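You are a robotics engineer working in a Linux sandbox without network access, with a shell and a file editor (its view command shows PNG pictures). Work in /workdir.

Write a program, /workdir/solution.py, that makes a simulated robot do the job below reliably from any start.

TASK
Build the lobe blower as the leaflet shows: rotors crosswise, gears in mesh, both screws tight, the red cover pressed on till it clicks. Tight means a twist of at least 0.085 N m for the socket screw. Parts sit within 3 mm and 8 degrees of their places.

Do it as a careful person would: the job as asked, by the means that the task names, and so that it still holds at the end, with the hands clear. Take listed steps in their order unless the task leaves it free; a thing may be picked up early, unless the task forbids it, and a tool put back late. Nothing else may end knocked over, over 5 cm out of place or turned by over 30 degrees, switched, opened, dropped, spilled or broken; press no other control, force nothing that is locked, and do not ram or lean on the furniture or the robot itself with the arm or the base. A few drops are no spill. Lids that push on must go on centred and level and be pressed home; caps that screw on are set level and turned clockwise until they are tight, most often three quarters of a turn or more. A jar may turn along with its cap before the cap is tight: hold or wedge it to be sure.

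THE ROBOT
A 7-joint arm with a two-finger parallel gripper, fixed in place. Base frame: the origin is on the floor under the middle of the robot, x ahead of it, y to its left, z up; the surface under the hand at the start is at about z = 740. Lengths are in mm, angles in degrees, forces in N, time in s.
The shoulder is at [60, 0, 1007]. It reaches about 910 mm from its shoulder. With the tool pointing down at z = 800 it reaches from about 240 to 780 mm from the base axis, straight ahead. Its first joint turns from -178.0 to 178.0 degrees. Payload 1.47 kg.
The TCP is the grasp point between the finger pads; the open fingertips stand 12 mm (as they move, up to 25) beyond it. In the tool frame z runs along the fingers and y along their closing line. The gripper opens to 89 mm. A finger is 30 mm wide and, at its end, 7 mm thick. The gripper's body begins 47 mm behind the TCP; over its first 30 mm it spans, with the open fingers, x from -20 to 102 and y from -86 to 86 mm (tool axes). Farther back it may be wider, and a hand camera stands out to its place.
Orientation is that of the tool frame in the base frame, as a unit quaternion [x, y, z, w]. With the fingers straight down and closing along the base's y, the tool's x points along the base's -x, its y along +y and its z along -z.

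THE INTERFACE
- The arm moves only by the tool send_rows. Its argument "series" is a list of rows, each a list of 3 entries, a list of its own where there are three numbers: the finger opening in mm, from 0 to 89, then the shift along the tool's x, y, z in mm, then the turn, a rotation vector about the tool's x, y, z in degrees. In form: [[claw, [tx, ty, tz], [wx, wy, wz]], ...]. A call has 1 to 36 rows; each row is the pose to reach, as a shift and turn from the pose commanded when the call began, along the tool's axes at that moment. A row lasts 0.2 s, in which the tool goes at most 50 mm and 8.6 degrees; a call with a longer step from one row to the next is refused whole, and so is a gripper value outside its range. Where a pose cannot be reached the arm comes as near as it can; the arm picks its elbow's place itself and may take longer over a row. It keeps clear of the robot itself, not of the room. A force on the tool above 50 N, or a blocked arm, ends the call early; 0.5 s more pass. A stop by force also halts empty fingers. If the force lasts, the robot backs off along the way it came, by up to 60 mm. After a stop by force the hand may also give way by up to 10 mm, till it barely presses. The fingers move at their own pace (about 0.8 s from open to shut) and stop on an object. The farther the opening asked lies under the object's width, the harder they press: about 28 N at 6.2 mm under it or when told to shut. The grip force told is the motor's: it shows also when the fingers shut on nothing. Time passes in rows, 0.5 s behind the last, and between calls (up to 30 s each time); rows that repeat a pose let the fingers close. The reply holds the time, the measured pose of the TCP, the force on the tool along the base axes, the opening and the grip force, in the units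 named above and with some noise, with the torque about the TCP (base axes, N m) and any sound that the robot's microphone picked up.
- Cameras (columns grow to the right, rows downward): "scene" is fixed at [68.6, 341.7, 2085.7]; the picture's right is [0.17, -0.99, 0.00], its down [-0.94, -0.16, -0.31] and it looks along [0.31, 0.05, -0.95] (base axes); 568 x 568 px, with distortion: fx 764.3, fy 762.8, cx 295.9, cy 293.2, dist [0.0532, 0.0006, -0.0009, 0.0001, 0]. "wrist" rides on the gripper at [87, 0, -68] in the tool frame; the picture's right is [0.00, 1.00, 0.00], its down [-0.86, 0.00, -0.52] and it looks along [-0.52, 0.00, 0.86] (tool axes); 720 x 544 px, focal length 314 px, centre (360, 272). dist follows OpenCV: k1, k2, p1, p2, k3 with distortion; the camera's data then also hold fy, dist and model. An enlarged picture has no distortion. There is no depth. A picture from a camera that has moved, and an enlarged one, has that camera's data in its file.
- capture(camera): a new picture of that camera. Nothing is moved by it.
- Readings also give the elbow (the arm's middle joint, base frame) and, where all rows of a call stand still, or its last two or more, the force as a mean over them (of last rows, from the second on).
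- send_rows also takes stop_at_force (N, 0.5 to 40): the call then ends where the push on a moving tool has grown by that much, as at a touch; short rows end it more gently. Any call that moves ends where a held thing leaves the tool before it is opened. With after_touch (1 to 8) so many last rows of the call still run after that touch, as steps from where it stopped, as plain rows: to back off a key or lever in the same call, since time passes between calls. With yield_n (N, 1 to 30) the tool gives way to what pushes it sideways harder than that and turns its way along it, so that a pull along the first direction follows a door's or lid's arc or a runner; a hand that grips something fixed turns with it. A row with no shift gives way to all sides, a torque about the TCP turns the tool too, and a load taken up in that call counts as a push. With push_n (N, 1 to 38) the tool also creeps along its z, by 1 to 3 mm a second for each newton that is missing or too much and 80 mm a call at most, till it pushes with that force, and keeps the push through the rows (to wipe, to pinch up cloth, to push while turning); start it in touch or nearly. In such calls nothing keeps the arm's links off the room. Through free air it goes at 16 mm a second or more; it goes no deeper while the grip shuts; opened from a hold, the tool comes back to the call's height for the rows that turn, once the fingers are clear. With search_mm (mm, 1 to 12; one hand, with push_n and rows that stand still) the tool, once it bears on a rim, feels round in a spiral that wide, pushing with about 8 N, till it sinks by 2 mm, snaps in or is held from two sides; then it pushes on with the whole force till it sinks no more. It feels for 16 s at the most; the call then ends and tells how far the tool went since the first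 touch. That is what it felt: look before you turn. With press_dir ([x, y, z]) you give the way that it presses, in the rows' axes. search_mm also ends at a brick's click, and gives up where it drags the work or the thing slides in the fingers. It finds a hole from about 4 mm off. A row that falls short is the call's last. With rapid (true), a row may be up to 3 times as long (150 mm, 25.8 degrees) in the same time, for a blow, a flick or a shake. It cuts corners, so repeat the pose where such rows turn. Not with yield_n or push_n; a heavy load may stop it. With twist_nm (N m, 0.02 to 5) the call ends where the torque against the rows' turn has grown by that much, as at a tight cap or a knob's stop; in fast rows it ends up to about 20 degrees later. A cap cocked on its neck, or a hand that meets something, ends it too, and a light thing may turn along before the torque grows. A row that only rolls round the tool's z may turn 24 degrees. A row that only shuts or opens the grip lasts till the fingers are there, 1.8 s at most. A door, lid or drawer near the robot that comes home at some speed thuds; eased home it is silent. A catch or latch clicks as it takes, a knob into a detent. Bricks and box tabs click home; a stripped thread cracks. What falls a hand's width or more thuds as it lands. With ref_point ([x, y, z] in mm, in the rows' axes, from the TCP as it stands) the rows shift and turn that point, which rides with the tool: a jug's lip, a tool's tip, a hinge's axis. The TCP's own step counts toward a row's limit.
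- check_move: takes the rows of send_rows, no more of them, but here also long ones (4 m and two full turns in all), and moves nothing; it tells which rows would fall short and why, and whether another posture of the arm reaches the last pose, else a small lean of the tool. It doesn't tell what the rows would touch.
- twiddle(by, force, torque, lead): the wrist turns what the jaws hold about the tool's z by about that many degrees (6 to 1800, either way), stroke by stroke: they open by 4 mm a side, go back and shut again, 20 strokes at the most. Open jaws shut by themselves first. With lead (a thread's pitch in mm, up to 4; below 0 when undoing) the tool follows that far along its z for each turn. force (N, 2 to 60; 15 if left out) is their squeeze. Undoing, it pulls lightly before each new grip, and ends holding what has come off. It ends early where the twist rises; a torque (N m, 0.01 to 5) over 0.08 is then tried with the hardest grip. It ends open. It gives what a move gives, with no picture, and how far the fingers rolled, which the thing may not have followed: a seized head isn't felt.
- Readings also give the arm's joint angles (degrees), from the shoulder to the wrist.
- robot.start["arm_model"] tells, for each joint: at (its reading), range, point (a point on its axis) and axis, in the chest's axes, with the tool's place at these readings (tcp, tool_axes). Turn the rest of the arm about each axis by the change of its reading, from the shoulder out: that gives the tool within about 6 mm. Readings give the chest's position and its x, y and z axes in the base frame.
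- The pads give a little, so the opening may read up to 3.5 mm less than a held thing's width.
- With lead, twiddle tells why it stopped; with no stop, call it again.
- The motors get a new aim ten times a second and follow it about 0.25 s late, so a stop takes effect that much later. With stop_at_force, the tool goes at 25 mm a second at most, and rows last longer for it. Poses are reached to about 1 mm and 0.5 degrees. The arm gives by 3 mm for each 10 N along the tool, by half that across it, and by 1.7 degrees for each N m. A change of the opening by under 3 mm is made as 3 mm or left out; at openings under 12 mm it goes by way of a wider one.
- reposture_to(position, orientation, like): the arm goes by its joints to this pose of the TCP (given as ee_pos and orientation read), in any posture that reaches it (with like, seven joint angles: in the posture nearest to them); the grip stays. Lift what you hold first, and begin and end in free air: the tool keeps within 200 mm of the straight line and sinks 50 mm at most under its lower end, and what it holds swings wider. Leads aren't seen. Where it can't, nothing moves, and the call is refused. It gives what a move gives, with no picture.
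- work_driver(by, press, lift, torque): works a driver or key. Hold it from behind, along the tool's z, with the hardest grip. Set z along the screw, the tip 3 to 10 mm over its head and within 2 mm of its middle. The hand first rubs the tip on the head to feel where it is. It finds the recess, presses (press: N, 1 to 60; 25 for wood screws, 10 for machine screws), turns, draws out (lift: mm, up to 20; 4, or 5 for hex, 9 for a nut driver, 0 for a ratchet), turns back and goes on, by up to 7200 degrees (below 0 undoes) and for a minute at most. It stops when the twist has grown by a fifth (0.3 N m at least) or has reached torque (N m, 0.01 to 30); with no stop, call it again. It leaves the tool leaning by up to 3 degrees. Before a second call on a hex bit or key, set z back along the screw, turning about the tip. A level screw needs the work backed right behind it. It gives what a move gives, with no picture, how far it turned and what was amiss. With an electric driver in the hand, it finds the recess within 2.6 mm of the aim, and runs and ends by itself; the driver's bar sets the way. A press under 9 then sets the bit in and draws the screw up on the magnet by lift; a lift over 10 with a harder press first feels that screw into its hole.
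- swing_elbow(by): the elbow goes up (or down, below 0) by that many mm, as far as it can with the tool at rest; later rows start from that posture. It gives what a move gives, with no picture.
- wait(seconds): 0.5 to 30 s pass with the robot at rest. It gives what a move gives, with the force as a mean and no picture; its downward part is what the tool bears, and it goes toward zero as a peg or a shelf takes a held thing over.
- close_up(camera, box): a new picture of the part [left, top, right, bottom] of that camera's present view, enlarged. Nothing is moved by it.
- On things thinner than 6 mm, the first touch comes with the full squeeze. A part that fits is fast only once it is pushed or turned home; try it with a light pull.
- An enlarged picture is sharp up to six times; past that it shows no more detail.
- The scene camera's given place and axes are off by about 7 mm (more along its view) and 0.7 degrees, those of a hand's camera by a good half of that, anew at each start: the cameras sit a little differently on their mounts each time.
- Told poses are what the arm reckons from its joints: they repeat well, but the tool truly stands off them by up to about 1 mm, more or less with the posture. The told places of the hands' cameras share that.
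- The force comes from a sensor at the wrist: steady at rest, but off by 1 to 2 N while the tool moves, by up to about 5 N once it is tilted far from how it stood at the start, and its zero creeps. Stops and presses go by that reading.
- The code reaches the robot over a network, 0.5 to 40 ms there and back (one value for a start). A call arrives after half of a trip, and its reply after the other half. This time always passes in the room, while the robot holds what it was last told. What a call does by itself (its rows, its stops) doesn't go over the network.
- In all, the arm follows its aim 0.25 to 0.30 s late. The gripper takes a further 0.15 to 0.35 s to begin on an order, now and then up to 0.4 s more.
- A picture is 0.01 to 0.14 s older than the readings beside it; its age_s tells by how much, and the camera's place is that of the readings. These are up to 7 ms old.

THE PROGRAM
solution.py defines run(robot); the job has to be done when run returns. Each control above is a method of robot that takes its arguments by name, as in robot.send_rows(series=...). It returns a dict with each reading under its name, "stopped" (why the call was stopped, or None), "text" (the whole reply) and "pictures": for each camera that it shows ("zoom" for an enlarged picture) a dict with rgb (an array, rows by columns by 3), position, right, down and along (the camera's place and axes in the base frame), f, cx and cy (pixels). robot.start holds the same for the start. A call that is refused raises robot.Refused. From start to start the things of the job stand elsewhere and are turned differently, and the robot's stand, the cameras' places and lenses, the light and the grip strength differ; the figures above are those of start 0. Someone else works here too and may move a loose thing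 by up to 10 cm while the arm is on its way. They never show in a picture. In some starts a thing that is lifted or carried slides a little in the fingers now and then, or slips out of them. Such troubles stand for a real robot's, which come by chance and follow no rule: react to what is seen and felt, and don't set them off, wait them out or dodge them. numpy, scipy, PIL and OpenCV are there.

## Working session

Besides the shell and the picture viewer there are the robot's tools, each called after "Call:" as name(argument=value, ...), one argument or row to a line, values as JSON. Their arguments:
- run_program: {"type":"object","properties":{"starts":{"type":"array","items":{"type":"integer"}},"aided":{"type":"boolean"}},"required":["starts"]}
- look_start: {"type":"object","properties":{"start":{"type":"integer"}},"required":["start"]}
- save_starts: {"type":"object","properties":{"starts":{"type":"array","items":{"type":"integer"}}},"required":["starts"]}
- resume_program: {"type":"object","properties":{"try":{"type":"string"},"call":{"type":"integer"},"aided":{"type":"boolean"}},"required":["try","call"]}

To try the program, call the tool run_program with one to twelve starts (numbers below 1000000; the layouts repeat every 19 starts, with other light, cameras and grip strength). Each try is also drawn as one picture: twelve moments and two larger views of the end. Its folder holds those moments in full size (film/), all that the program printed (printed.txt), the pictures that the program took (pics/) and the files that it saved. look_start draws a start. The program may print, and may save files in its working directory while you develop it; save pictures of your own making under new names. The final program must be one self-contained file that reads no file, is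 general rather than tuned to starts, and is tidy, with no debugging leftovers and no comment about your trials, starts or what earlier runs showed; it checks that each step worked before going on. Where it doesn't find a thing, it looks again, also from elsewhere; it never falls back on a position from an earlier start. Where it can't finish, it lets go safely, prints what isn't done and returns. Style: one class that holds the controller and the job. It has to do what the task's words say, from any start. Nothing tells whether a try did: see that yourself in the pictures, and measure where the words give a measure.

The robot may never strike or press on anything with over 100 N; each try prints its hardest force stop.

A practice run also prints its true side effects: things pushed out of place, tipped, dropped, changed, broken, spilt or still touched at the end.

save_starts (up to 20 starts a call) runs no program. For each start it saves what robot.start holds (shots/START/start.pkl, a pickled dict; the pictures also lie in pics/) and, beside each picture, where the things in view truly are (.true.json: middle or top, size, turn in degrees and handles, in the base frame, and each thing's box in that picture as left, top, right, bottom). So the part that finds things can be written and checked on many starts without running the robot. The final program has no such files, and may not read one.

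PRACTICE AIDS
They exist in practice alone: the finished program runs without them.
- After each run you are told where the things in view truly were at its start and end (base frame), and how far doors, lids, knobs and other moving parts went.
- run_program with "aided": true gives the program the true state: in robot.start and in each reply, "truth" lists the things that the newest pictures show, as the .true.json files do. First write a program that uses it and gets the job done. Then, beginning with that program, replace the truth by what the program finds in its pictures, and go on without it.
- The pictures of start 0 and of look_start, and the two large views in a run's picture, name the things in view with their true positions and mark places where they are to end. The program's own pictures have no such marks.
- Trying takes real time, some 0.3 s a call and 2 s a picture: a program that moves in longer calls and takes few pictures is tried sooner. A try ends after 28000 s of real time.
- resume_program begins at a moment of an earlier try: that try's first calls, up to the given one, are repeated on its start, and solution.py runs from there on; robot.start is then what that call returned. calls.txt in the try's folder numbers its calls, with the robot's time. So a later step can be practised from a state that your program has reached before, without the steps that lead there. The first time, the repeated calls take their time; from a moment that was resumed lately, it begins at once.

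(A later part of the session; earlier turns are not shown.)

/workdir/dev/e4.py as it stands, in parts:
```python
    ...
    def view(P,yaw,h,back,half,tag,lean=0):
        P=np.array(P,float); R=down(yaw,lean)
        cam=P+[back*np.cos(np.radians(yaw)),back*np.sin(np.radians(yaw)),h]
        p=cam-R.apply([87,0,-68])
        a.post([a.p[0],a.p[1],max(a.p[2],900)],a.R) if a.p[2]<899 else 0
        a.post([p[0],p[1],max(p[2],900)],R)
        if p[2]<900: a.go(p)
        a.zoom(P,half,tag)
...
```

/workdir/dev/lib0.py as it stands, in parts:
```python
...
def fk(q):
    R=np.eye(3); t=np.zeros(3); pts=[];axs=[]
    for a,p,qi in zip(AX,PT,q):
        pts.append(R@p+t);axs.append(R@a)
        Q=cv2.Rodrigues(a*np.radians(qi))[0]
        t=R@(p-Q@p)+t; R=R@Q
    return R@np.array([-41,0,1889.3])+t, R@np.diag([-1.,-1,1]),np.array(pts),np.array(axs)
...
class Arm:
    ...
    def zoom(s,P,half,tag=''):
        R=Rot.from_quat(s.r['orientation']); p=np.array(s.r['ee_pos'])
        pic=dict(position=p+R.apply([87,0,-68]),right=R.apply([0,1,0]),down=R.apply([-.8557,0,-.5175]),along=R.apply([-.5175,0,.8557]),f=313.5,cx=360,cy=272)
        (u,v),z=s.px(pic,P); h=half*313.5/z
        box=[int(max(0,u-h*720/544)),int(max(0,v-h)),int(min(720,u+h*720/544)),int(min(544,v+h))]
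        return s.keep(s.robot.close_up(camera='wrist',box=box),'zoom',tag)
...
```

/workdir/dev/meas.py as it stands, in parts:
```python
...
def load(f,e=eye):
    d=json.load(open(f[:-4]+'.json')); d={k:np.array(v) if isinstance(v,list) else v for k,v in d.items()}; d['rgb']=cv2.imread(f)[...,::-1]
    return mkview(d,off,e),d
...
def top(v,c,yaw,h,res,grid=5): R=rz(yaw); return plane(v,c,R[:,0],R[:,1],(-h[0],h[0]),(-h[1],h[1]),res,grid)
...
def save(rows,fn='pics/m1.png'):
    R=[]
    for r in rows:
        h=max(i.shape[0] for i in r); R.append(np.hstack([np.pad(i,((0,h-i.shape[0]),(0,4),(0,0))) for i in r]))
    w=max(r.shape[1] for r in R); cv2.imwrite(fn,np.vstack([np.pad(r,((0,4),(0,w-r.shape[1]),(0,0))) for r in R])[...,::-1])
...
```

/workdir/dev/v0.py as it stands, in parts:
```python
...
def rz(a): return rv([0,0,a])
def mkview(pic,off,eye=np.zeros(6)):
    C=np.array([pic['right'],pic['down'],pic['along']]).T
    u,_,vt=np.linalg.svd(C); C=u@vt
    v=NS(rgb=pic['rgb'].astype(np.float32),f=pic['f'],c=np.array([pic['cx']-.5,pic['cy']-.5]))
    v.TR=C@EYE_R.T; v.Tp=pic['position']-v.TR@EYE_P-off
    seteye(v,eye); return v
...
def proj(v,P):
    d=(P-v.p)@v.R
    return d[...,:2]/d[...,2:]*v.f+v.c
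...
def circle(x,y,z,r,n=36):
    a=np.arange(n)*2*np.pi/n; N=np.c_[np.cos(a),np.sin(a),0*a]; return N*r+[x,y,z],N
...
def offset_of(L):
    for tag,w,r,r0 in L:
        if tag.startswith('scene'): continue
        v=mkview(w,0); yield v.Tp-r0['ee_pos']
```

View /workdir/pics/m.png

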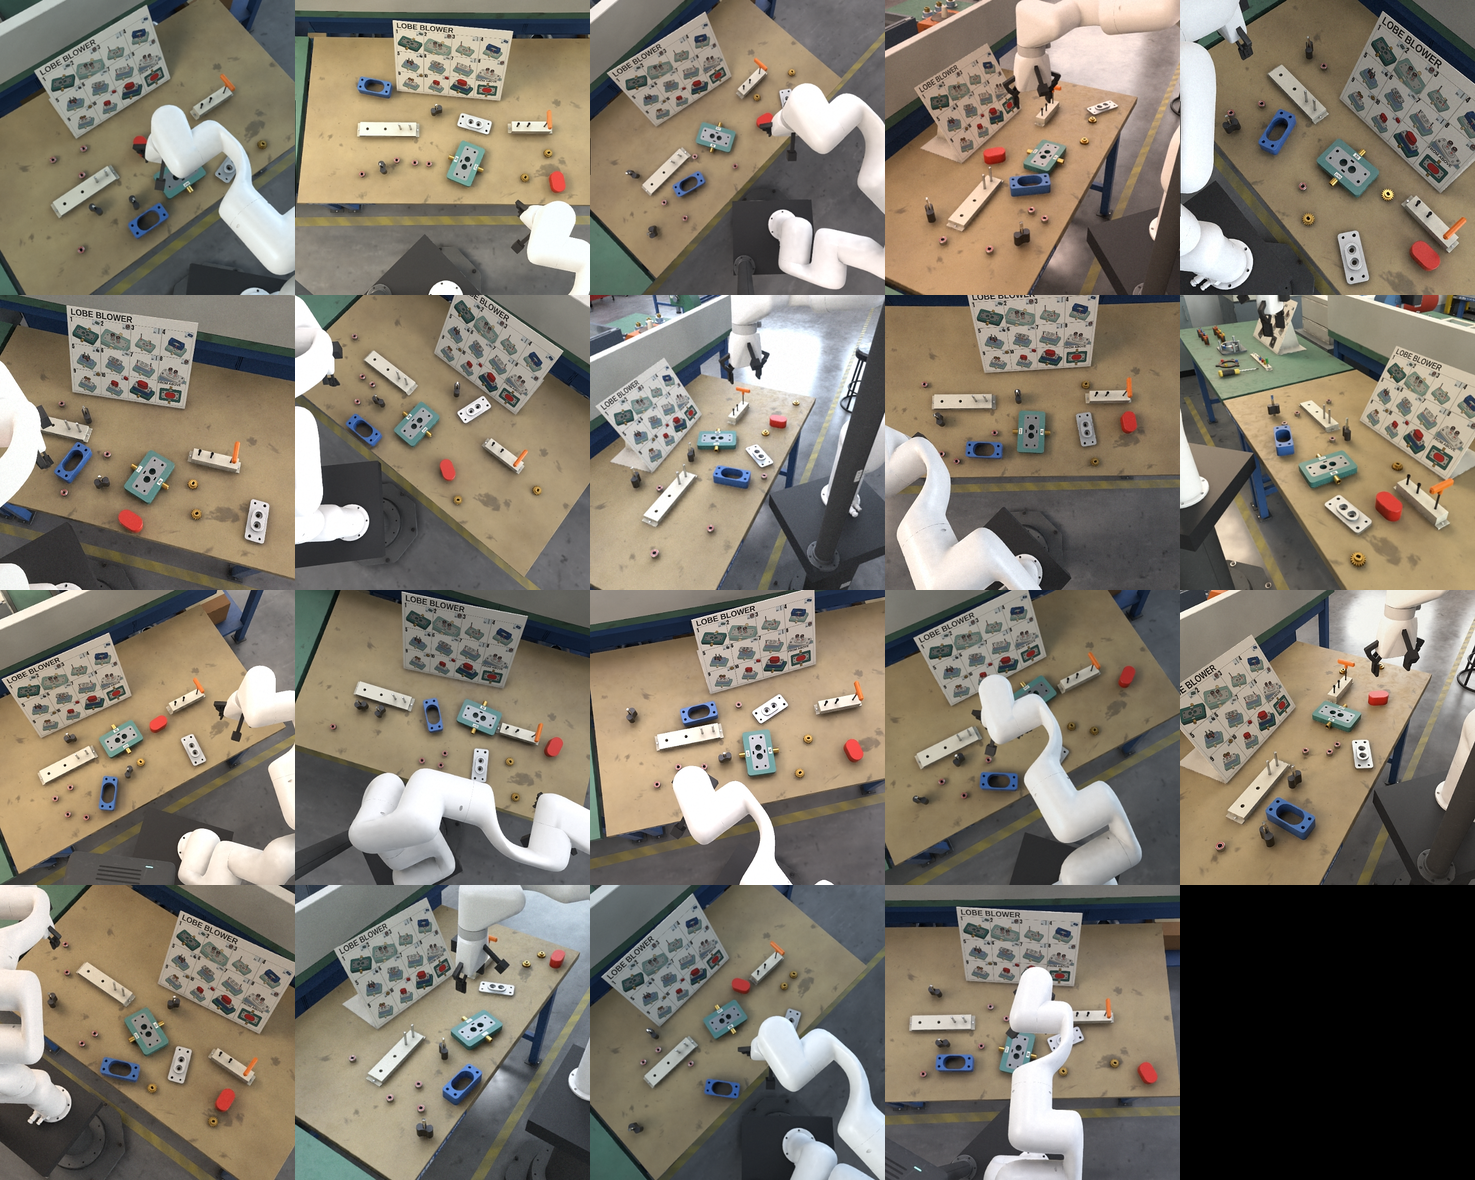

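```bash
cd /workdir; python3 - <<'E'
import pickle,glob,json,numpy as np
from scipy.spatial.transform import Rotation as Rot
np.set_printoptions(precision=2,suppress=True,linewidth=200)
for i in range(19):
    s=pickle.load(open(f'shots/{i}/start.pkl','rb')); w=s['pictures']['wrist']; R=Rot.from_quat(s['orientation']).as_matrix()
    T={}
    for f in glob.glob(f'shots/{i}/pics/*.true.json'):
        d=json.load(open(f)); d=d if isinstance(d,list) else d['things']
        for t in d: T[(t['name'],tuple(t['centre']))]=t
    print(i,R.T@(np.array(w['position'])-s['ee_pos']),R.T@w['along'],w['f'],w['rgb'].shape[:2],'dist' in w,s['ee_pos'],np.round(s['joint angles']),s['chest position'],len(T))
L=pickle.load(open('runs/004_start5/log.pkl','rb'))
import sys; sys.path.insert(0,'dev'); import v0
v0.EYE_P[:]=[86.524,0.043,-67.896]
print(np.array(list(v0.offset_of(L)))[:14].T)
print(np.array([(Rot.from_matrix(v0.mkview(w,0).TR)*Rot.from_quat(r0['orientation']).inv()).as_rotvec(degrees=True) for t,w,r,r0 in L[:14]]).T, L[3][3]['orientation'])
print(L[3][3]['text'])
E
```

```text
0 [ 87.5   0.7 -66.8] [-0.52 -0.    0.86] 313.5 (544, 720) False [402.1, 351.5, 1046.3] [  44.    2.    2.  101.   -0.   76. -134.] [0.0, -0.1, 1007.0] 16
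1 [ 87.8   0.1 -67.2] [-0.52  0.    0.86] 313.5 (544, 720) False [418.1, -12.5, 1029.4] [  75.  -51.  -53.  126.  -39.   90. -145.] [-0.1, 0.2, 1007.1] 16
2 [ 87.7    0.83 -66.7 ] [-0.52  0.    0.86] 313.5 (544, 720) False [390.6, 31.5, 1073.4] [  79.  -52.  -46.  124.  -34.   97. -138.] [-0.2, -0.1, 1006.9] 16
3 [ 86.9  -1.1 -67.2] [-0.52  0.    0.86] 313.5 (544, 720) False [429.9, 292.1, 1037.9] [  38.   -2.    1.  107.    0.   75. -142.] [0.2, -0.2, 1006.9] 16
4 [ 85.9   1.  -66.8] [-0.52 -0.    0.86] 313.5 (544, 720) False [406.1, 347.0, 1025.8] [  44.    2.    2.  105.   -0.   73. -135.] [-0.1, 0.0, 1007.1] 16
5 [ 86.7   1.4 -67.1] [-0.52  0.    0.86] 313.5 (544, 720) False [214.5, 302.3, 1076.7] [  62.  -27.    1.  125.    0.   82. -117.] [-0.0, 0.1, 1007.1] 16
6 [ 85.8  -0.7 -67.1] [-0.52  0.    0.86] 313.5 (544, 720) False [91.8, 470.2, 985.6] [ 86.  -0.   1. 114.   0.  66. -94.] [-0.0, -0.1, 1007.0] 16
7 [ 87.4   0.  -67.2] [-0.52  0.    0.86] 313.5 (544, 720) False [410.6, 213.7, 1068.7] [  58.  -15.  -24.  114.   -6.   79. -143.] [-0.1, 0.1, 1007.0] 16
8 [ 85.2   0.7 -66.7] [-0.52 -0.    0.86] 313.5 (544, 720) False [130.5, 462.2, 992.8] [ 81.  -1.   0. 114.   0.  67. -99.] [0.2, 0.2, 1007.0] 16
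9 [ 86.3   1.3 -67.1] [-0.52 -0.    0.86] 313.5 (544, 720) False [189.0, 433.8, 1088.5] [  72.   -5.    1.  102.    0.   82. -107.] [0.0, -0.0, 1007.0] 16
10 [ 87.56  -1.02 -66.58] [-0.52  0.    0.86] 313.5 (544, 720) False [477.4, -1.0, 1073.8] [  84.  -38.  -62.  110.  -33.   90. -151.] [-0.0, -0.1, 1007.0] 16
11 [ 86.7   -1.27 -66.8 ] [-0.52 -0.    0.86] 313.5 (544, 720) False [460.8, -47.3, 1028.8] [-93. -48.  62. 119.  41.  89. 138.] [0.1, 0.0, 1006.9] 16
12 [ 86.1   -1.17 -66.9 ] [-0.52 -0.    0.86] 313.5 (544, 720) False [182.0, 339.1, 1080.9] [  69.  -23.    1.  121.    0.   82. -110.] [0.1, -0.3, 1007.1] 16
13 [ 87.3    1.23 -67.  ] [-0.52  0.    0.86] 313.5 (544, 720) False [405.5, 347.3, 1064.9] [  44.    2.    2.   98.    0.   80. -135.] [0.0, 0.2, 1006.9] 16
14 [ 88.    -0.24 -66.8 ] [-0.52 -0.    0.86] 313.5 (544, 720) False [346.3, 113.5, 1030.8] [  63.  -41.  -30.  136.  -20.   81. -138.] [-0.2, 0.0, 1007.0] 16
15 [ 87.5   0.  -67.1] [-0.52 -0.    0.86] 313.5 (544, 720) False [430.3, 259.6, 1064.9] [  35.   -5.   -0.  107.    0.   79. -145.] [-0.1, 0.1, 1007.0] 16
16 [ 86.8   -1.63 -66.9 ] [-0.52 -0.    0.86] 313.5 (544, 720) False [457.3, 71.5, 1030.1] [  92.  -43.  -61.  119.  -37.   86. -138.] [0.1, 0.1, 1006.8] 16
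17 [ 86.37   0.96 -67.07] [-0.52 -0.    0.86] 313.5 (544, 720) False [367.2, 136.0, 1032.2] [  63.  -34.  -31.  132.  -17.   78. -140.] [0.0, 0.2, 1007.1] 16
18 [ 86.9   1.1 -66.8] [-0.52  0.    0.86] 313.5 (544, 720) False [385.3, 292.5, 1063.1] [  41.   -8.    1.  110.    0.   78. -138.] [0.1, -0.0, 1007.1] 16
[[-0.044 -0.543 -0.316 -0.154 -0.323 -0.335 -0.197 -0.137 -0.36  -0.427 -0.311 -0.308 -0.422 -0.468]
 [ 1.643  1.549  1.42   1.456  1.662  1.168  1.509  1.5    1.5    1.442  1.5    1.45   1.25   1.479]
 [-0.774 -1.091 -0.804 -0.821 -0.939 -0.897 -0.897 -1.139 -1.149 -1.101 -0.95  -1.153 -0.919 -1.012]]
[[ 0.053 -0.058  0.057  0.    -0.061  0.007 -0.003 -0.087  0.07   0.028  0.059  0.048  0.015  0.09 ]
 [-0.065 -0.054  0.023 -0.09   0.037 -0.029  0.024  0.023 -0.033  0.031 -0.064  0.038  0.009  0.007]
 [ 0.063  0.059  0.079 -0.004  0.084  0.003  0.1    0.043  0.071  0.055  0.025  0.129 -0.007  0.023]] [-0.07, 0.998, 0.001, -0.001]
t: 26.2
ee_pos: [476.8, 213.3, 875.4]
orientation: [-0.07, 0.998, 0.001, -0.001]
wrist_force: [-0.5, -0.1, -0.4]
wrist_torque: [0.02, -0.06, 0.0]
opening: 88.8
gripper_force: 0.2
joint angles: [23.9, 6.5, 3.2, 125.2, -0.3, 48.4, -160.7]
elbow: [136.9, 36.9, 1292.1]
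chest position: [-0.0, 0.1, 1007.1]
chest axes: [[1.0, 0.0, 0.0], [0.0, 1.0, 0.0], [0.0, 0.0, 1.0]]
```

```bash
cd /workdir; cat > dev/t1.py <<'E'
import sys; sys.path.insert(0,'dev')
from meas import *
fs=sorted(glob.glob('runs/003_start5/pics/*wrist.png')+glob.glob('runs/005_start5/pics/*wrist.png')+glob.glob('runs/006_start5/pics/*wrist.png')+glob.glob('runs/002_start5/pics/*wrist.png')+glob.glob('runs/003_start5/pics/*zoom.png')+glob.glob('runs/006_start5/pics/*zoom.png')+glob.glob('runs/005_start5/pics/*zoom.png'))
W=[(f,load(f)[0]) for f in fs]
def best(c,yaw,h,n=2):
    C=np.array([[a*h[0],b*h[1],0] for a in(-1,1) for b in(-1,1)])@rz(yaw).T+c
    out=[]
    for f,v in W:
        uv=proj(v,C); z=((C-v.p)@v.R)[:,2]
        if (z>0).all() and (uv>0).all() and (uv<[720,544]).all(): out.append((np.ptp(uv,axis=0).max(),f,v))
    out.sort(key=lambda t:-t[0]); print([(o[1],o[2].p.round()) for o in out[:n]]); return [o[2] for o in out[:n]]
d=np.array([304,502,757.]); s=np.array([633,187,772.])
rows=[[top(v,d+rz(-45)@[-20,0,0],-45,(125,40),.33,10) for v in best(d+rz(-45)@[-20,0,0],-45,(105,25))],
      [top(v,s+rz(-45)@[50,0,0],-45,(125,50),.33,10) for v in best(s+rz(-45)@[50,0,0],-45,(85,25))]]
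save(rows)
E
python3 dev/t1.py; grep -h -i -A0 "leaflet" -r shots/*/pics/*.true.json | head -c 600; python3 - <<'E'
import json,glob
for i in range(19):
    for f in glob.glob(f'/workdir/shots/{i}/pics/*.true.json'):
        d=json.load(open(f)); d=d if isinstance(d,list) else d['things']
        for t in d:
            if t['name'] not in('blower base plate','rotor casing','head plate','sealed bearing','dowel pin','lobe rotor','timing gear','socket screw','gear cover'): print(i,t)
E
```

```text
[('runs/002_start5/pics/000_wrist.png', array([ 130.,  306., 1143.])), ('runs/003_start5/pics/000_wrist.png', array([ 130.,  306., 1143.]))]
[('runs/006_start5/pics/004_zoom.png', array([ 673.,  -39., 1007.])), ('runs/006_start5/pics/012_zoom.png', array([ 284., -121., 1773.]))]
```

View /workdir/pics/m1.png

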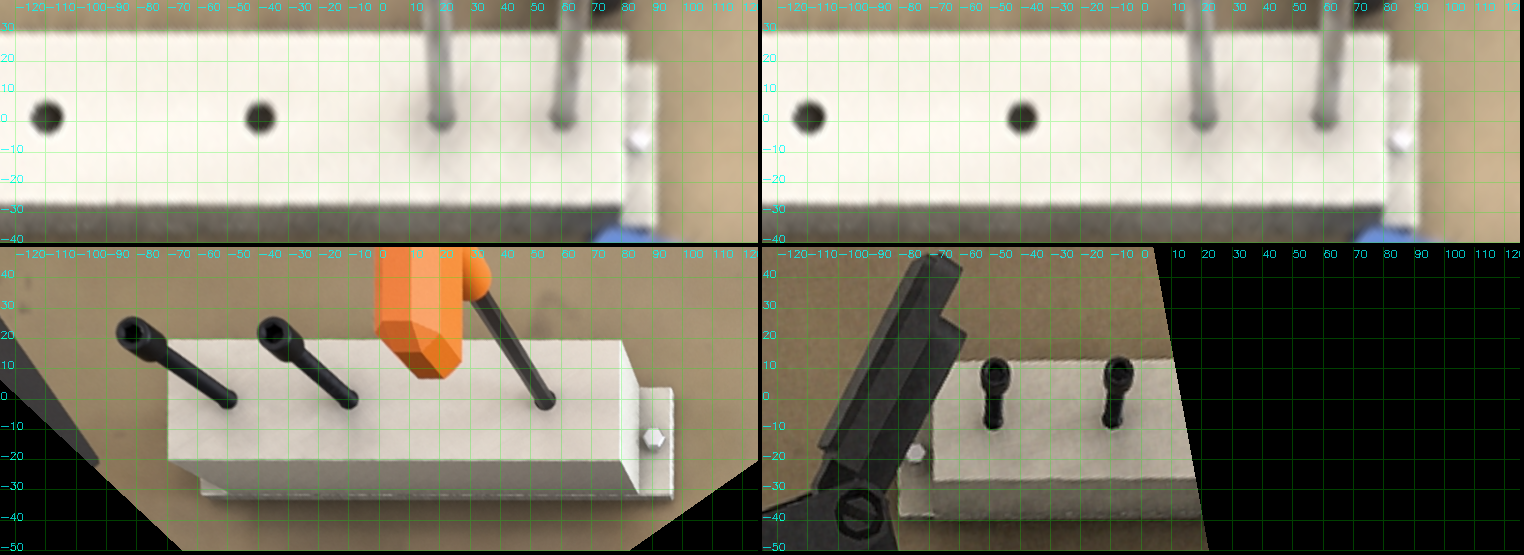

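```bash
cd /workdir; mkdir -p src; cat > src/a_geom.py <<'E'
"""Builds the lobe blower with the arm, its wrist camera and its force sensor.

Lengths are in mm, angles in degrees and forces in N. Poses are 4 x 4 matrices in the robot's base
frame. A part's own frame lies in the middle of its foot, with z up and x along its length.
"""
from functools import lru_cache
from itertools import product
from types import SimpleNamespace

import cv2
import numpy as np
from numpy.linalg import inv, norm
from scipy.ndimage import gaussian_filter1d
from scipy.optimize import least_squares
from scipy.spatial.transform import Rotation

# ------------------------------------------------------------------------------------ poses

UP = np.array([0.0, 0.0, 1.0])


def frame(shift=(0, 0, 0), turn=(0, 0, 0)):
    """The pose with this place and this rotation vector."""
    pose = np.eye(4)
    pose[:3, :3] = cv2.Rodrigues(np.radians(np.array(turn, float)))[0]
    pose[:3, 3] = shift
    return pose


def flat(x=0.0, y=0.0, z=0.0, yaw=0.0):
    return frame((x, y, z), (0, 0, yaw))


def shifted(pose, by):
    pose = pose.copy()
    pose[:3, 3] += by
    return pose


def moved(pose, points):
    return np.asarray(points, float) @ pose[:3, :3].T + pose[:3, 3]


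def turn_of(pose):
    return Rotation.from_matrix(pose[:3, :3]).as_rotvec(degrees=True)


def yaw_of(pose):
    return np.degrees(np.arctan2(pose[1, 0], pose[0, 0]))


def tilt_of(pose):
    return np.degrees(np.arccos(np.clip(pose[2, 2], -1, 1)))


def wrap(angle, period=360):
    return (angle + period / 2) % period - period / 2


def unit(vectors):
    return vectors / np.maximum(norm(vectors, axis=-1, keepdims=True), 1e-9)


def heading(angle):
    return np.array([np.cos(np.radians(angle)), np.sin(np.radians(angle)), 0.0])


def apart(first, second):
    """Distance and angle between two poses."""
    step = inv(first) @ second
    return norm(step[:3, 3]), norm(turn_of(step))


def between(first, second, share):
    step = inv(first) @ second
    return first @ frame(step[:3, 3] * share, turn_of(step) * share)


# -------------------------------------------------------------------------------------- arm

SHOULDER = np.array([60.0, 0.0, 1007.0])
UPPER_ARM, FOREARM = 297.67, 351.16
FINGERS_DOWN = frame(turn=(180, 0, 0))
EYE = frame((86.5, 0, -67.9)) @ frame(turn=(0, -31.1, 0)) @ flat(yaw=90)


def posture(tool):
    """Joint angles, elbow and wrist for a tool pose with the elbow up; None if it is out of reach."""
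    x, z = tool[:3, 0], tool[:3, 2]
    flange = tool[:3, 3] - 246.8 * z - SHOULDER
    forearm = unit(flange * (1, 1, 0))
    for _ in range(8):
        offset = unit(forearm - z * (forearm @ z))
        wrist = flange - 76 * offset
        span = np.clip(norm(wrist), 100, UPPER_ARM + FOREARM - 0.01)
        aim = np.degrees(np.arctan2(np.hypot(*wrist[:2]), wrist[2]))
        excess = UPPER_ARM ** 2 - FOREARM ** 2
        upper = aim - np.degrees(np.arccos((span ** 2 + excess) / (2 * UPPER_ARM * span)))
        lower = aim + np.degrees(np.arccos((span ** 2 - excess) / (2 * FOREARM * span))) + 12.75
        swivel = np.degrees(np.arctan2(wrist[1], wrist[0]))
        out = heading(swivel)
        forearm = out * np.sin(np.radians(lower)) + UP * np.cos(np.radians(lower))
    side = np.array([-out[1], out[0], 0])
    joints = np.array([
        swivel, upper - 10.16, 0, lower - upper + 10.16,
        np.degrees(np.arctan2(z @ side, z @ np.cross(side, forearm))),
        np.degrees(np.arccos(np.clip(forearm @ z, -1, 1))),
        np.degrees(np.arctan2(-offset @ tool[:3, 1], offset @ x))])
    if (not 150 < norm(wrist) < UPPER_ARM + FOREARM - 6 or abs(swivel) > 108 or joints[3] > 177
            or abs(joints[4]) > 75 or not 14 < joints[5] < 150 or abs(joints[6]) > 158):
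        return None
    elbow = UPPER_ARM * (out * np.sin(np.radians(upper)) + UP * np.cos(np.radians(upper)))
    return SimpleNamespace(joints=joints, elbow=SHOULDER + elbow, wrist=SHOULDER + wrist)


def polar(tool):
    """A tool pose as azimuth, radius, height, spin and two angles of lean, seen from the shoulder."""
    x, y = tool[:2, 3] - SHOULDER[:2]
    azimuth = np.degrees(np.arctan2(y, x))
    local = flat(yaw=-azimuth) @ tool @ FINGERS_DOWN
    lean = unit(np.cross(UP, local[:3, 2])) * tilt_of(local)
    spin = yaw_of(frame(turn=-lean) @ local)
    return np.array([azimuth, np.hypot(x, y), tool[2, 3], spin, lean[0], lean[1]])


def from_polar(azimuth, radius, height, spin, lean_x=0.0, lean_y=0.0):
    return (flat(*SHOULDER[:2], 0, azimuth) @ frame((radius, 0, height), (lean_x, lean_y, 0))
            @ flat(yaw=spin) @ FINGERS_DOWN)


# ----------------------------------------------------------------------------------- solids


def block(half_x, half_y, radius, low, high, x=0.0, y=0.0):
    """An upright prism whose outline is a rectangle with round corners."""
    return (x, y, half_x, half_y, radius, low, high)


def disc(radius, low, high, x=0.0, y=0.0):
    return block(radius, radius, radius, low, high, x, y)


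def gap(points, solids):
    """Distance of each point from the nearest solid, negative inside."""
    x, y, half_x, half_y, radius, low, high = np.asarray(solids, float).T
    along = abs(points[..., :1] - x) - half_x + radius
    across = abs(points[..., 1:2] - y) - half_y + radius
    side = (np.hypot(np.maximum(along, 0), np.maximum(across, 0))
            + np.minimum(np.maximum(along, across), 0) - radius)
    end = np.maximum(low - points[..., 2:], points[..., 2:] - high)
    outside = np.hypot(np.maximum(side, 0), np.maximum(end, 0))
    return (outside + np.minimum(np.maximum(side, end), 0)).min(-1)


def outline(solid, step=4.0, arc=9):
    """Points and outward normals round a prism, counter-clockwise."""
    x, y, half_x, half_y, radius = solid[:5]
    points, normals = [], []
    for quarter, (a, b) in enumerate([(half_x, half_y), (half_y, half_x)] * 2):
        count = int(2 * (b - radius) / step)
        run = ((np.arange(count) + 0.5) / max(count, 1) * 2 - 1) * (b - radius)
        angles = np.r_[np.zeros(count), (np.arange(arc) + 0.5) / arc * np.pi / 2]
        normal = np.c_[np.cos(angles), np.sin(angles), 0 * angles]
        inner = np.c_[np.full(count + arc, a - radius), np.r_[run, np.full(arc, b - radius)], 0 * angles]
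        points.append(moved(flat(x, y, 0, 90 * quarter), inner + radius * normal))
        normals.append(moved(flat(yaw=90 * quarter), normal))
    return np.vstack(points), np.vstack(normals)


def skin(solids, step=5.0):
    """Points on the sides and tops of some solids."""
    points = []
    for solid in solids:
        x, y, half_x, half_y, radius, low, high = solid
        rim = outline(solid, step, 2 + int(radius / step))[0]
        points += [rim + z * UP for z in np.linspace(low, high, 2 + int((high - low) / step / 1.5))]
        top = np.array(list(product(x + np.arange(step - half_x, half_x, step * 1.5),
                                    y + np.arange(step - half_y, half_y, step * 1.5), [high])))
        if len(top):
            points.append(top[gap(top, [solid]) < 0.01])
    return np.vstack(points)


def fingertip(opening):
    """How far the fingertips stand beyond the TCP."""
    return np.sqrt(55 ** 2 - (opening / 2 - 9) ** 2) - 29.9


@lru_cache(maxsize=None)
def hand(opening):
    """The fingers, and with some room to spare their links, the body and the camera, in tool axes."""
    tip, half = fingertip(opening), opening / 2
    reach = np.interp(opening, [8, 22, 58, 89], [53, 59, 72, 82]) + 6
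    height = np.interp(opening, [8, 22, 58, 89], [-38, -42, -53, -66]) + 8
    solids = []
    for side in (-1, 1):
        for half_x, inner, outer, low, high in (
                (15.5, half, half + 7, tip - 39, tip),
                (7.5, half + 7, half + 14, tip - 45, tip - 8),
                (16, half, half + 21, -70, tip - 37),
                (16, half, (half + 21 + reach) / 2, -80, (tip - 37 + height) / 2),
                (16, half, reach, -95, height)):
            solids.append(block(half_x, (outer - inner) / 2, 0.5, low, high, 0, side * (inner + outer) / 2))
    return np.array(solids + [
        block(28, 53, 5, -100, -43), block(41, 54, 10, -155, -95), block(17, 30, 3, -123, -77, -46),
        block(22, 19, 3, -103, -61, 88), block(38, 19, 3, -132, -90, 55), disc(52, -290, -150)])


def corners(solids):
    x, y, half_x, half_y, _, low, high = np.asarray(solids, float).T
    return np.stack([np.c_[x + a * half_x, y + b * half_y, z]
                     for a, b, z in product((-1, 1), (-1, 1), (low, high))], 1)
E
cat > dev/t2.py <<'E'
import sys,time; sys.path.insert(0,'dev'); sys.path.insert(0,'src')
from a_geom import *
import lib0,v0
np.set_printoptions(precision=2,suppress=True,linewidth=200)
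print(EYE[:3,:3]-v0.EYE_R)
rng=np.random.default_rng(0); E=[];n=0;t=time.time()
for i in range(2000):
    c=[rng.uniform(-90,100),rng.uniform(200,860),rng.uniform(760,1100),rng.uniform(-170,170),rng.normal()*15,rng.normal()*25]
    T=from_polar(*c); assert abs(polar(T)-c).max()<1e-6
    s=posture(T)
    if s is None: continue
    p,R,_,_=lib0.fk(s.joints); E.append([norm(p-T[:3,3]),abs(R-T[:3,:3]).max()*57,s.joints[5]])
E=np.array(E); print(len(E),np.percentile(E,[50,90,99,100],axis=0),time.time()-t)
for lean in(0,10,20,30,40,50): print(lean,[max([r for r in range(600,900) if posture(from_polar(0,r,z,0,0,-lean))],default=0) for z in(765,860,960)],[min([r for r in range(100,900) if posture(from_polar(0,r,z,0,0,-lean))],default=0) for z in(765,860,960)])
E
python3 dev/t2.py
```

```text
[[ 0. -0.  0.]
 [ 0.  0.  0.]
 [ 0.  0.  0.]]
1145 [[  0.01   0.    63.52]
 [  0.08   0.05  97.67]
 [ 69.86  42.51 122.72]
 [151.63 113.61 129.68]] 0.8324780464172363
0 [718, 711, 686] [231, 194, 100]
10 [760, 755, 733] [455, 249, 118]
20 [797, 795, 778] [628, 299, 156]
30 [828, 831, 819] [753, 508, 275]
40 [851, 859, 852] [835, 807, 217]
50 [0, 879, 878] [0, 876, 140]
```

```bash
cd /workdir; python3 - <<'E'
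s=open('src/a_geom.py').read()
s=s.replace("    for _ in range(8):\n        offset","    for _ in range(10):\n        offset")
s=s.replace("""            or abs(joints[4]) > 75 or not 14 < joints[5] < 150 or abs(joints[6]) > 158):""","""            or abs(joints[4]) > 70 or not 14 < joints[5] < 150 or abs(joints[6]) > 158
            or offset @ unit(forearm - z * (forearm @ z)) < 0.9999):""")
open('src/a_geom.py','w').write(s)
E
python3 dev/t2.py | sed -n 4,8p
cat > src/b_models.py <<'E'


# ------------------------------------------------------------------------------------ parts

# Weights on the logarithms of red, green and blue that rise by about one from outside an edge to
# inside it. ANY takes an edge of any colour.
RED, BLUE, TEAL = (1.6, -1.6, 0), (-1.3, 0, 1.3), (-3, 3, 0)
BRASS, GREY, DARK, ANY = (0.5, 3, -3.5), (-4, 0, 4), (-0.6, -0.6, -0.6), (0, 0, 0)
NOT_RED, NOT_TEAL = (-1.6, 1.6, 0), (3, -3, 0)

PITCH = 16.0
DOWEL_HOLES = ((-53, 15), (53, -15))
SCREW_HOLES = ((-53, -15), (53, 15))
AXES = ((-PITCH, 0), (PITCH, 0))


def wall(solid, colour, chamfer=0.5, shape=None):
    """An outer wall, which shows an edge wherever it stands against what lies behind it."""
    points, normals = shape or outline(solid)
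    return SimpleNamespace(points=points, normals=normals, low=solid[5], high=solid[6], chamfer=chamfer,
                           colour=colour)


def mark(solid, colour, shape=None):
    """An edge on the top of a solid that shows from everywhere above it."""
    points, normals = shape or outline(solid, arc=4 if solid[4] < 6 else 9)
    return SimpleNamespace(points=points + solid[6] * UP, normals=normals, colour=colour)


def holes(places, radius, height, colour=DARK):
    return [mark(disc(radius, 0, height, x, y), colour) for x, y in places]


def normals_of(points):
    return unit(np.cross(np.roll(points, -1, 0) - np.roll(points, 1, 0), UP))


def lobes():
    """The rotor's outline: cycloids on the pitch circle, less half a millimetre."""
    roll = (np.arange(64) + 0.5) * np.pi / 32 - np.pi / 4
    outer = 20 * np.exp(1j * roll) + 4 * np.exp(5j * roll)
    inner = 12 * np.exp(1j * roll) + 4 * np.exp(-3j * roll)
    curve = np.where(np.cos(2 * roll) > 0, outer, inner)
    points = np.c_[curve.real, curve.imag, 0 * roll]
    return points - 0.5 * normals_of(points), normals_of(points)


def teeth():
    """Two points on each flank of the gear's 18 teeth."""
    points, normals = [], []
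    for tooth, side, (x, y, slope) in product(range(18), (-1, 1), ((15.3, 1.2, 12), (16.5, 0.8, 28))):
        points.append(moved(flat(yaw=20 * tooth), (x, side * y, 0)))
        normals.append(heading(20 * tooth + side * (90 - slope)))
    return np.array(points), np.array(normals)


def model(solids, walls, marks=(), period=0):
    """A kind of thing; period is the turn after which it looks the same, 0 for a round one."""
    solids = np.array(solids, float)
    box = corners(solids).reshape(-1, 3)
    size = norm(np.ptp(box, axis=0))
    return SimpleNamespace(solids=solids, walls=walls, marks=list(marks), period=period, size=size,
                           height=box[:, 2].max(), points=skin(solids, np.clip(size / 30, 3, 12)))


def models():
    slab, pad = block(80, 50, 10, 0, 25), block(64.7, 28.7, 9, 0, 25)
    casing, plate, boss = block(65, 29, 9, 0, 37), block(65, 29, 9, 0, 10), block(35.5, 19.5, 19.5, 10, 18)
    bearing, dowel, cover = disc(11, 0, 15), disc(4, 0, 72), block(39, 23, 23, 0, 38)
    shank, head, hub = disc(3, 0, 55), disc(5, 55, 61), disc(10, 9, 17)
    lobe, shaft = disc(11.5, 11, 47, 12), disc(5, 47, 72)
    dowel_rack, screw_rack, sheet = block(110, 28, 0.5, 0, 17), block(75, 20, 0.5, 0, 32), block(210, 148, 1, -3, 0)
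    return {
        "base": model(
            [slab, block(8, 71, 1, 4, 21)], [wall(slab, TEAL, 0.7)],
            [mark(pad, NOT_TEAL)] + holes(AXES, 11.22, 24.45) + holes(DOWEL_HOLES, 4.2, 24.45)
            + holes(SCREW_HOLES, 3.2, 24.45), 180),
        "bearing": model(
            [bearing], [wall(bearing, ANY, 0.8)], holes([(0, 0)], 9.15, 14.8, RED) + holes([(0, 0)], 7.15, 14.8, NOT_RED)),
        "dowel": model([dowel], [wall(dowel, ANY, 1.2)]),
        "casing": model([casing], [wall(casing, BLUE, 0.7)], holes(DOWEL_HOLES + SCREW_HOLES, 4.3, 36.5), 180),
        "rotor": model(
            [lobe, disc(11.5, 11, 47, -12), block(12, 7.5, 0.5, 11, 47), disc(5, 0, 91)],
            [wall(lobe, DARK, 0.5, lobes()), wall(shaft, ANY, 0)], period=180),
        "head plate": model(
            [plate, boss], [wall(plate, GREY, 0.7)], holes(DOWEL_HOLES, 4.3, 9.5) + holes(SCREW_HOLES, 3.4, 9.5), 180),
        "screw": model([shank, head], [wall(shank, DARK, 0.5), wall(head, DARK, 0.5)]),
        "gear": model(
            [disc(17.4, 0, 9), hub], [],
            [mark(disc(17.4, 0, 9), BRASS, teeth()), mark(disc(9.8, 0, 16.8), ANY),
             mark(block(5.3, 3.75, 2, 0, 16.6), DARK, outline(block(5.3, 3.75, 2, 0, 0), 0.8, 1))], 180),
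        "cover": model([cover], [wall(cover, RED, 0.7)], period=180),
        "dowel rack": model([dowel_rack, block(120, 28, 0.5, 0, 6)], [wall(dowel_rack, GREY, 0)], period=180),
        "screw rack": model([screw_rack, block(85, 20, 0.5, 0, 6)], [wall(screw_rack, GREY, 0)], period=180),
        "key": model([disc(4, 0, 95), block(12, 44, 5, 90, 122)], [], period=180),
        "leaflet": model([sheet], [wall(sheet, GREY, 0)], period=180),
    }


MODELS = models()
E
cat > src/c_vision.py <<'E'


# ----------------------------------------------------------------------------------- vision


def make_view(picture, tool, hidden=()):
    """A wrist picture with the tool's pose; hidden lists the posed solids that may stand in the way."""
    return SimpleNamespace(log=np.log(picture["rgb"].astype(np.float32) + 20), focal=picture["f"], tool=tool,
                           centre=np.array([picture["cx"], picture["cy"]]) - 0.5, hidden=list(hidden))


def project(view, camera, points):
    """Pixels of points for a camera at this pose in the points' own frame."""
    local = (points - camera[:3, 3]) @ camera[:3, :3]
    return local[..., :2] / np.maximum(local[..., 2:], 1e-3) * view.focal + view.centre


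def sample(image, pixels):
    """The picture's values at a 2-d array of pixels; NaN outside it."""
    pixels = np.clip(pixels, -9, 9999).astype(np.float32)
    return cv2.remap(image, pixels, None, cv2.INTER_LINEAR, borderMode=cv2.BORDER_CONSTANT,
                     borderValue=(np.nan,) * 4)


def wall_edges(side, eye):
    """Points, tangents and outward directions of a wall's silhouette as seen from eye."""
    points, normals, cut = side.points, side.normals, side.chamfer
    profile = [(cut, side.low), (0, side.low + cut), (0, side.high - cut), (cut, side.high)]
    faces = [(0, -1), (1, -1), (1, 0), (1, 1), (0, 1)]
    found = []
    for (inset, z), below, above in zip(profile, faces, faces[1:]):
        rim = points - inset * normals + z * UP
        first, second = (normals * out + UP * up for out, up in (below, above))
        keep = (((eye - rim) * first).sum(1) > 0) != (((eye - rim) * second).sum(1) > 0)
        found.append((rim[keep], np.cross(UP, normals[keep]), (first + second)[keep]))
    facing = ((eye - points) * normals).sum(1)
    heights = np.linspace(side.low + cut + 1, side.high - cut - 1, 2 + int((side.high - side.low) / 3))
    for index in np.nonzero(facing * np.roll(facing, 1) < 0)[0]:
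        share = facing[index] / (facing[index] - facing[index - 1])
        point = points[index] + share * (points[index - 1] - points[index])
        normal = normals[index] + share * (normals[index - 1] - normals[index])
        found.append((point + heights[:, None] * UP, np.tile(UP, (len(heights), 1)),
                      np.tile(normal, (len(heights), 1))))
    return [np.vstack(column) for column in zip(*found)]


def in_sight(points, eye, hidden, margin):
    """Which points have a free line to the eye past the posed solids."""
    free = np.ones(len(points), bool)
    ray = eye - points
    length = norm(ray, axis=1)[:, None]
    for pose, solids in hidden:
        box = moved(pose, corners(solids).reshape(-1, 3))
        middle, radius = box.mean(0), norm(box - box.mean(0), axis=1).max()
        closest = ((middle - points) * ray).sum(1)[:, None] / length
        near = free & (norm(points + ray * closest / length - middle, axis=1) < radius + margin)
        if near.any():
            steps = np.linspace(np.maximum(closest[near, 0] - radius, 0),
                                np.clip(closest[near, 0] + radius, 0, length[near, 0] - 25), 40).T
            line = points[near, None] + (ray / length)[near, None] * steps[..., None]
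            free[near] = gap(moved(inv(pose), line), solids).min(1) > margin
    return free


def edges_of(kind, pose, camera, hidden=()):
    """The edges of a thing that a camera can see: points, outward normals and colours, in its own frame."""
    shape, eye = MODELS[kind], moved(inv(pose), camera[:3, 3])
    found = [(*wall_edges(side, eye), side.colour) for side in shape.walls]
    found += [(line.points, np.cross(UP, line.normals), line.normals, line.colour)
              for line in shape.marks if eye[2] > line.points[0, 2] + 0.25 * norm(eye)]
    if not found:
        return SimpleNamespace(points=np.zeros((0, 3)), normals=np.zeros((0, 3)), colours=np.zeros((0, 3)))
    points, tangents, outward = (np.vstack([part[k] for part in found]) for k in range(3))
    colours = np.vstack([np.tile(part[3], (len(part[0]), 1)) for part in found])
    normals = unit(np.cross(tangents, eye - points))
    normals *= np.sign((normals * outward).sum(1))[:, None]
    keep = in_sight(points + 0.7 * normals, eye, [(np.eye(4), shape.solids)], -0.9)
    keep[keep] = in_sight(moved(pose, points[keep]), camera[:3, 3], hidden, 0.6)
    return SimpleNamespace(points=points[keep], normals=normals[keep], colours=colours[keep])


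def contrast(step, colours):
    """How well steps in log colour, from outside to inside, suit the edges' colours."""
    return np.where(colours.any(-1), (step * colours).sum(-1), 2.5 * norm(step, axis=-1))


def match(view, eye, kind, pose, shifts, depth):
    """How well a thing suits the picture, about 1 at best, at each of some shifts from a pose."""
    camera = view.tool @ eye
    edges = edges_of(kind, pose, camera, view.hidden)
    if len(edges.points) < 8:
        return np.full(len(shifts), np.nan)
    every = slice(None, None, 1 + len(edges.points) // 90)
    inside, outside = (
        sample(view.log, project(view, camera, moved(pose, (edges.points + way * edges.normals)[every])
                                 + shifts[:, None])) for way in (-depth, depth))
    score = np.clip(contrast(inside - outside, edges.colours[every]), -0.5, 1)
    seen = np.isfinite(score).sum(1)
    return np.where(seen > 0.6 * score.shape[1], np.nansum(score, 1) / np.maximum(seen, 1), np.nan)


def trace(view, eye, kind, pose, reach):
    """Finds each edge of a thing in the picture, up to reach mm from where the pose puts it."""
    camera = view.tool @ eye
    edges = edges_of(kind, pose, camera, view.hidden)
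    if len(edges.points) < 8:
        return None
    local = inv(pose) @ camera
    start = project(view, local, edges.points)
    across = np.cross(edges.normals, unit(local[:3, 3] - edges.points))
    along = unit(project(view, local, edges.points + 0.05 * across) - start)
    normal = np.c_[along[:, 1], -along[:, 0]]
    scale = ((project(view, local, edges.points + 0.05 * edges.normals) - start) * normal).sum(1) / 0.05
    normal, scale = normal * np.sign(scale)[:, None], np.maximum(abs(scale), 1e-3)
    span = np.ceil(min(reach * np.median(scale), 60)) + 4
    steps = np.arange(-span, span + 0.1, 0.5)
    line = start[:, None] + steps[:, None] * normal[:, None]
    profile = sum(sample(view.log, line + side * along[:, None]) for side in (-1, 0, 1)) / 3
    slope = contrast(-9 * gaussian_filter1d(profile, 2.4, axis=1, order=1, mode="nearest"), edges.colours[:, None])
    seen = np.isfinite(slope).all(1)
    if seen.sum() < 8:
        return None
    slope = np.nan_to_num(slope)
    peak = (slope[:, 1:-1] >= slope[:, :-2]) & (slope[:, 1:-1] >= slope[:, 2:])
    merit = peak * np.sqrt(np.maximum(slope[:, 1:-1], 0)) * np.exp(-(steps[1:-1] / span) ** 2)
    best, rows = merit.argmax(1) + 1, np.arange(len(start))
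    before, top, after = (slope[rows, best + k] for k in (-1, 0, 1))
    offset = steps[best] + 0.25 * (before - after) / np.minimum(before - 2 * top + after, -1e-6)
    weight = np.clip(top * 2.5, 0, 1) * (merit.max(1) > 0)
    return SimpleNamespace(view=view, points=edges.points[seen], pixels=(start + offset[:, None] * normal)[seen],
                           normals=(normal / scale[:, None])[seen], weights=weight[seen])


def misses(traced, eye, pose):
    """How far, in mm, the traced edges lie from where a pose puts them."""
    pixels = project(traced.view, inv(pose) @ traced.view.tool @ eye, traced.points)
    return ((pixels - traced.pixels) * traced.normals).sum(1)


def soften(residuals, scale):
    """Residuals whose squares sum to a loss that gives little weight to those beyond scale."""
    return np.sign(residuals) * np.sqrt(np.log1p((residuals / scale) ** 2))


def fit(views, eye, kind, pose, spread, reaches=(3, 1.5, 0.7), pivot=np.eye(4)):
    """Fits a thing's pose to its edges, and tells the share of them that agree.

    spread tells how far it may well lie from the given pose, as shifts and turns in the frame pivot of
    the thing."""
    spread, change, traces = np.array(spread, float), np.zeros(6), []

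    def posed(change):
        return pose @ pivot @ frame(*(change * spread).reshape(2, 3)) @ inv(pivot)

    for reach in reaches:
        traces = [t for t in (trace(view, eye, kind, posed(change), reach) for view in views) if t]
        if not traces:
            return pose, 0.0
        change = least_squares(lambda c: np.concatenate(
            [c] + [t.weights * soften(misses(t, eye, posed(c)), 0.3 * reach) for t in traces]), change,
            max_nfev=12).x
    agree = [(abs(misses(t, eye, posed(change))) < 0.4) & (t.weights > 0.4) for t in traces]
    return posed(change), np.concatenate(agree).mean()


def fit_eye(views, eye, pose):
    """Fits the camera's mount and the base's pose together to views of the base from several sides."""
    spread, change = np.array([5, 5, 5, 0.5, 0.5, 0.5, 20, 20, 5, 0.1, 0.1, 5]), np.zeros(12)
    poses = [fit([view], eye, "base", pose, (8, 8, 4, 0.5, 0.5, 3), (8, 5, 3, 1.5, 0.7))[0] for view in views]
    traces = [t for t in (trace(view, eye, "base", own, 0.7) for view, own in zip(views, poses)) if t]

    def posed(change):
        mount, place = (change * spread).reshape(2, 2, 3)
        return eye @ frame(*mount), pose @ frame(*place)

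    for scale in (5, 1, 0.4):
        change = least_squares(lambda c: np.concatenate(
            [c] + [t.weights * soften(misses(t, *posed(c)), scale) for t in traces]), change, max_nfev=20).x
    errors = np.concatenate([abs(misses(t, *posed(change))) for t in traces] or [[np.inf]])
    return (*posed(change), np.median(errors))
E
cat > dev/off.py <<'E'
"""offline helpers"""
import sys,glob,json,time,pickle,os
for _f in ('a_geom','b_models','c_vision','d_search'):
    if os.path.exists(f'/workdir/src/{_f}.py'): exec(compile(open(f'/workdir/src/{_f}.py').read(),_f,'exec'))
np.set_printoptions(precision=2,suppress=True,linewidth=200)
NAMES={'blower base plate':'base','rotor casing':'casing','head plate':'head plate','sealed bearing':'bearing','dowel pin':'dowel','lobe rotor':'rotor','timing gear':'gear','socket screw':'screw','gear cover':'cover'}
def truth_things(L):
    return [(NAMES[t['name']],flat(t['centre'][0],t['centre'][1],t['foot_top_z'][0],t['yaw'])) for t in L if t['name'] in NAMES]
def pic_tool(d,off=0):
    C=np.eye(4); u,_,vt=np.linalg.svd(np.array([d['right'],d['down'],d['along']]).T); C[:3,:3]=u@vt; C[:3,3]=np.array(d['position'])-off
    return C@inv(EYE)
def load(f,off=0,opening=89):
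    d=json.load(open(f[:-4]+'.json')); d['rgb']=cv2.imread(f)[...,::-1]; T=pic_tool(d,off)
    return make_view(d,T,[(T,hand(opening)[:10])])
def rgb_of(v): return np.clip(np.exp(v.log)-20,0,255).astype(np.uint8)
def draw(v,eye,kind,pose,im=None,crop=0,reach=.7):
    im=rgb_of(v).copy() if im is None else im; t=trace(v,eye,kind,pose,reach)
    if t:
        uv=project(v,inv(pose)@v.tool@eye,t.points); ok=(abs(misses(t,eye,pose))<.4)&(t.weights>.4)
        for p,o in zip(uv,ok): cv2.circle(im,tuple(np.round(p*16).astype(int)),24,(0,255,0) if o else (255,0,255),-1,cv2.LINE_AA,4)
    if crop:
        uv=project(v,inv(pose)@v.tool@eye,corners(MODELS[kind].solids).reshape(-1,3)); c=(uv.min(0)+uv.max(0))/2; h=min(np.ptp(uv,axis=0).max()*.55+4,400)
        k=crop/(2*h); im=cv2.warpAffine(im,np.array([[k,0,crop/2-k*c[0]],[0,k,crop/2-k*c[1]]]),(crop,crop),flags=cv2.INTER_AREA)
    return im
def sheet(ims,cols,fn='/workdir/pics/m.png'):
    h=max(i.shape[0] for i in ims);w=max(i.shape[1] for i in ims); W=np.zeros((h*((len(ims)+cols-1)//cols),w*cols,3),np.uint8)
    for j,i in enumerate(ims): W[j//cols*h:j//cols*h+i.shape[0],j%cols*w:j%cols*w+i.shape[1]]=i
    cv2.imwrite(fn,W[...,::-1])
def label(im,t): return cv2.putText(im,t,(3,13),0,.45,(255,255,0),1,cv2.LINE_AA)
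def xyz(T): return np.r_[T[:3,3],yaw_of(T),tilt_of(T)]
def layout(i):
    T={}
    for f in glob.glob(f'/workdir/shots/{i}/pics/*.true.json'):
        d=json.load(open(f)); d=d if isinstance(d,list) else d['things']
        for t in d: T[(t['name'],tuple(t['centre']))]=t
    return truth_things(T.values())
E
cat > dev/t3.py <<'E'
exec(open('dev/off.py').read())
off=np.array([-0.31,1.466,-0.975])
L=pickle.load(open('runs/004_start5/log.pkl','rb'))
V=[make_view(w,pic_tool(w,off),[(pic_tool(w,off),hand(89)[:10])]) for tag,w,r,r0 in L if tag=='cal']
t=time.time(); eye,B,err=fit_eye(V,EYE,flat(455,211,740,27)); print(time.time()-t,eye[:3,3]-EYE[:3,3],turn_of(eye@inv(EYE)),xyz(B),err)
pickle.dump(eye,open('dev/eye5.pkl','wb'))
W=[load(f,off) for f in sorted(glob.glob('runs/005_start5/pics/*zoom.png'))]
TH=layout(5); ims=[label(draw(V[0],eye,'base',B,crop=300),'base')]
for v in W[:24]:
    c=v.tool@eye; d=[(norm(project(v,c,moved(T,[0,0,MODELS[k].height/2]))-(360,272)),k,T) for k,T in TH]; _,k,T=min(d,key=lambda x:x[0])
    t=time.time(); P,q=fit([v],eye,k,T@flat(1,-1,0,2),(5,5,.3,.05,.05,5)); print(k,xyz(P)-xyz(T),round(q,2),round(time.time()-t,2))
    ims.append(label(draw(v,eye,k,P,crop=300),f'{k} {q:.2f}'))
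sheet(ims,5)
E
python3 dev/t3.py
```

```text
1107 [[  0.01   0.    63.94]
 [  0.01   0.01  97.86]
 [  0.34   0.24 123.28]
 [  1.     0.64 129.68]] 0.9357569217681885
0 [718, 711, 686] [231, 194, 100]
1.613358974456787 [-1.4   3.72  2.08] [ 0.07 -0.2  -0.05] [457.16 209.48 739.99  26.37   0.07] 0.10401050993720962
casing [ 0.4  -0.1  -0.32  0.26  0.07] 1.0 0.03
casing [ 0.58 -0.85 -0.73  0.22  0.04] 0.98 0.03
casing [ 0.46 -0.47 -0.43  0.27  0.03] 1.0 0.03
head plate [-0.06  0.04 -0.19 -0.05  0.02] 0.99 0.03
head plate [ 0.19  0.05 -0.08 -0.04  0.1 ] 0.98 0.03
head plate [ 0.35  0.27  0.25 -0.06  0.04] 0.99 0.04
bearing [ 0.54 -0.56 -0.04  3.88  0.01] 0.91 0.03
bearing [ 0.56 -0.21 -0.01  2.39  0.  ] 0.94 0.03
bearing [ 0.91 -0.66  0.    2.43  0.  ] 0.95 0.03
rotor [ 0.04 -0.31 -0.33  0.02  0.01] 0.57 0.03
rotor [-0.36 -1.19 -0.58  0.15  0.02] 0.82 0.03
rotor [ 1.11 -0.37 -0.18  0.1   0.01] 0.58 0.04
gear [-0.44 -0.39 -0.1   0.34  0.01] 0.99 0.03
gear [-0.52 -0.21 -0.15  0.41  0.  ] 0.82 0.03
gear [-0.6  -0.11 -0.13  0.11  0.  ] 0.83 0.03
cover [ 0.16 -0.39 -0.1  -0.25  0.02] 0.86 0.03
cover [ 0.65 -0.17  0.37  0.51  0.01] 1.0 0.02
cover [ 0.53 -0.73  0.09 -0.09  0.02] 1.0 0.02
dowel [ 0.64 -0.79 -0.19 -5.07  0.04] 0.75 0.02
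dowel [ 0.69 -0.09  0.06  2.    0.02] 0.74 0.02
dowel [ 0.84 -0.4   0.05  2.    0.07] 0.68 0.02
screw [ 0.1  -1.48 -0.08  2.62  0.  ] 0.41 0.03
screw [ 0.7   0.01 -0.07  2.03  0.  ] 0.62 0.03
screw [ 0.76 -0.8  -0.13 16.18  0.  ] 0.52 0.03
```

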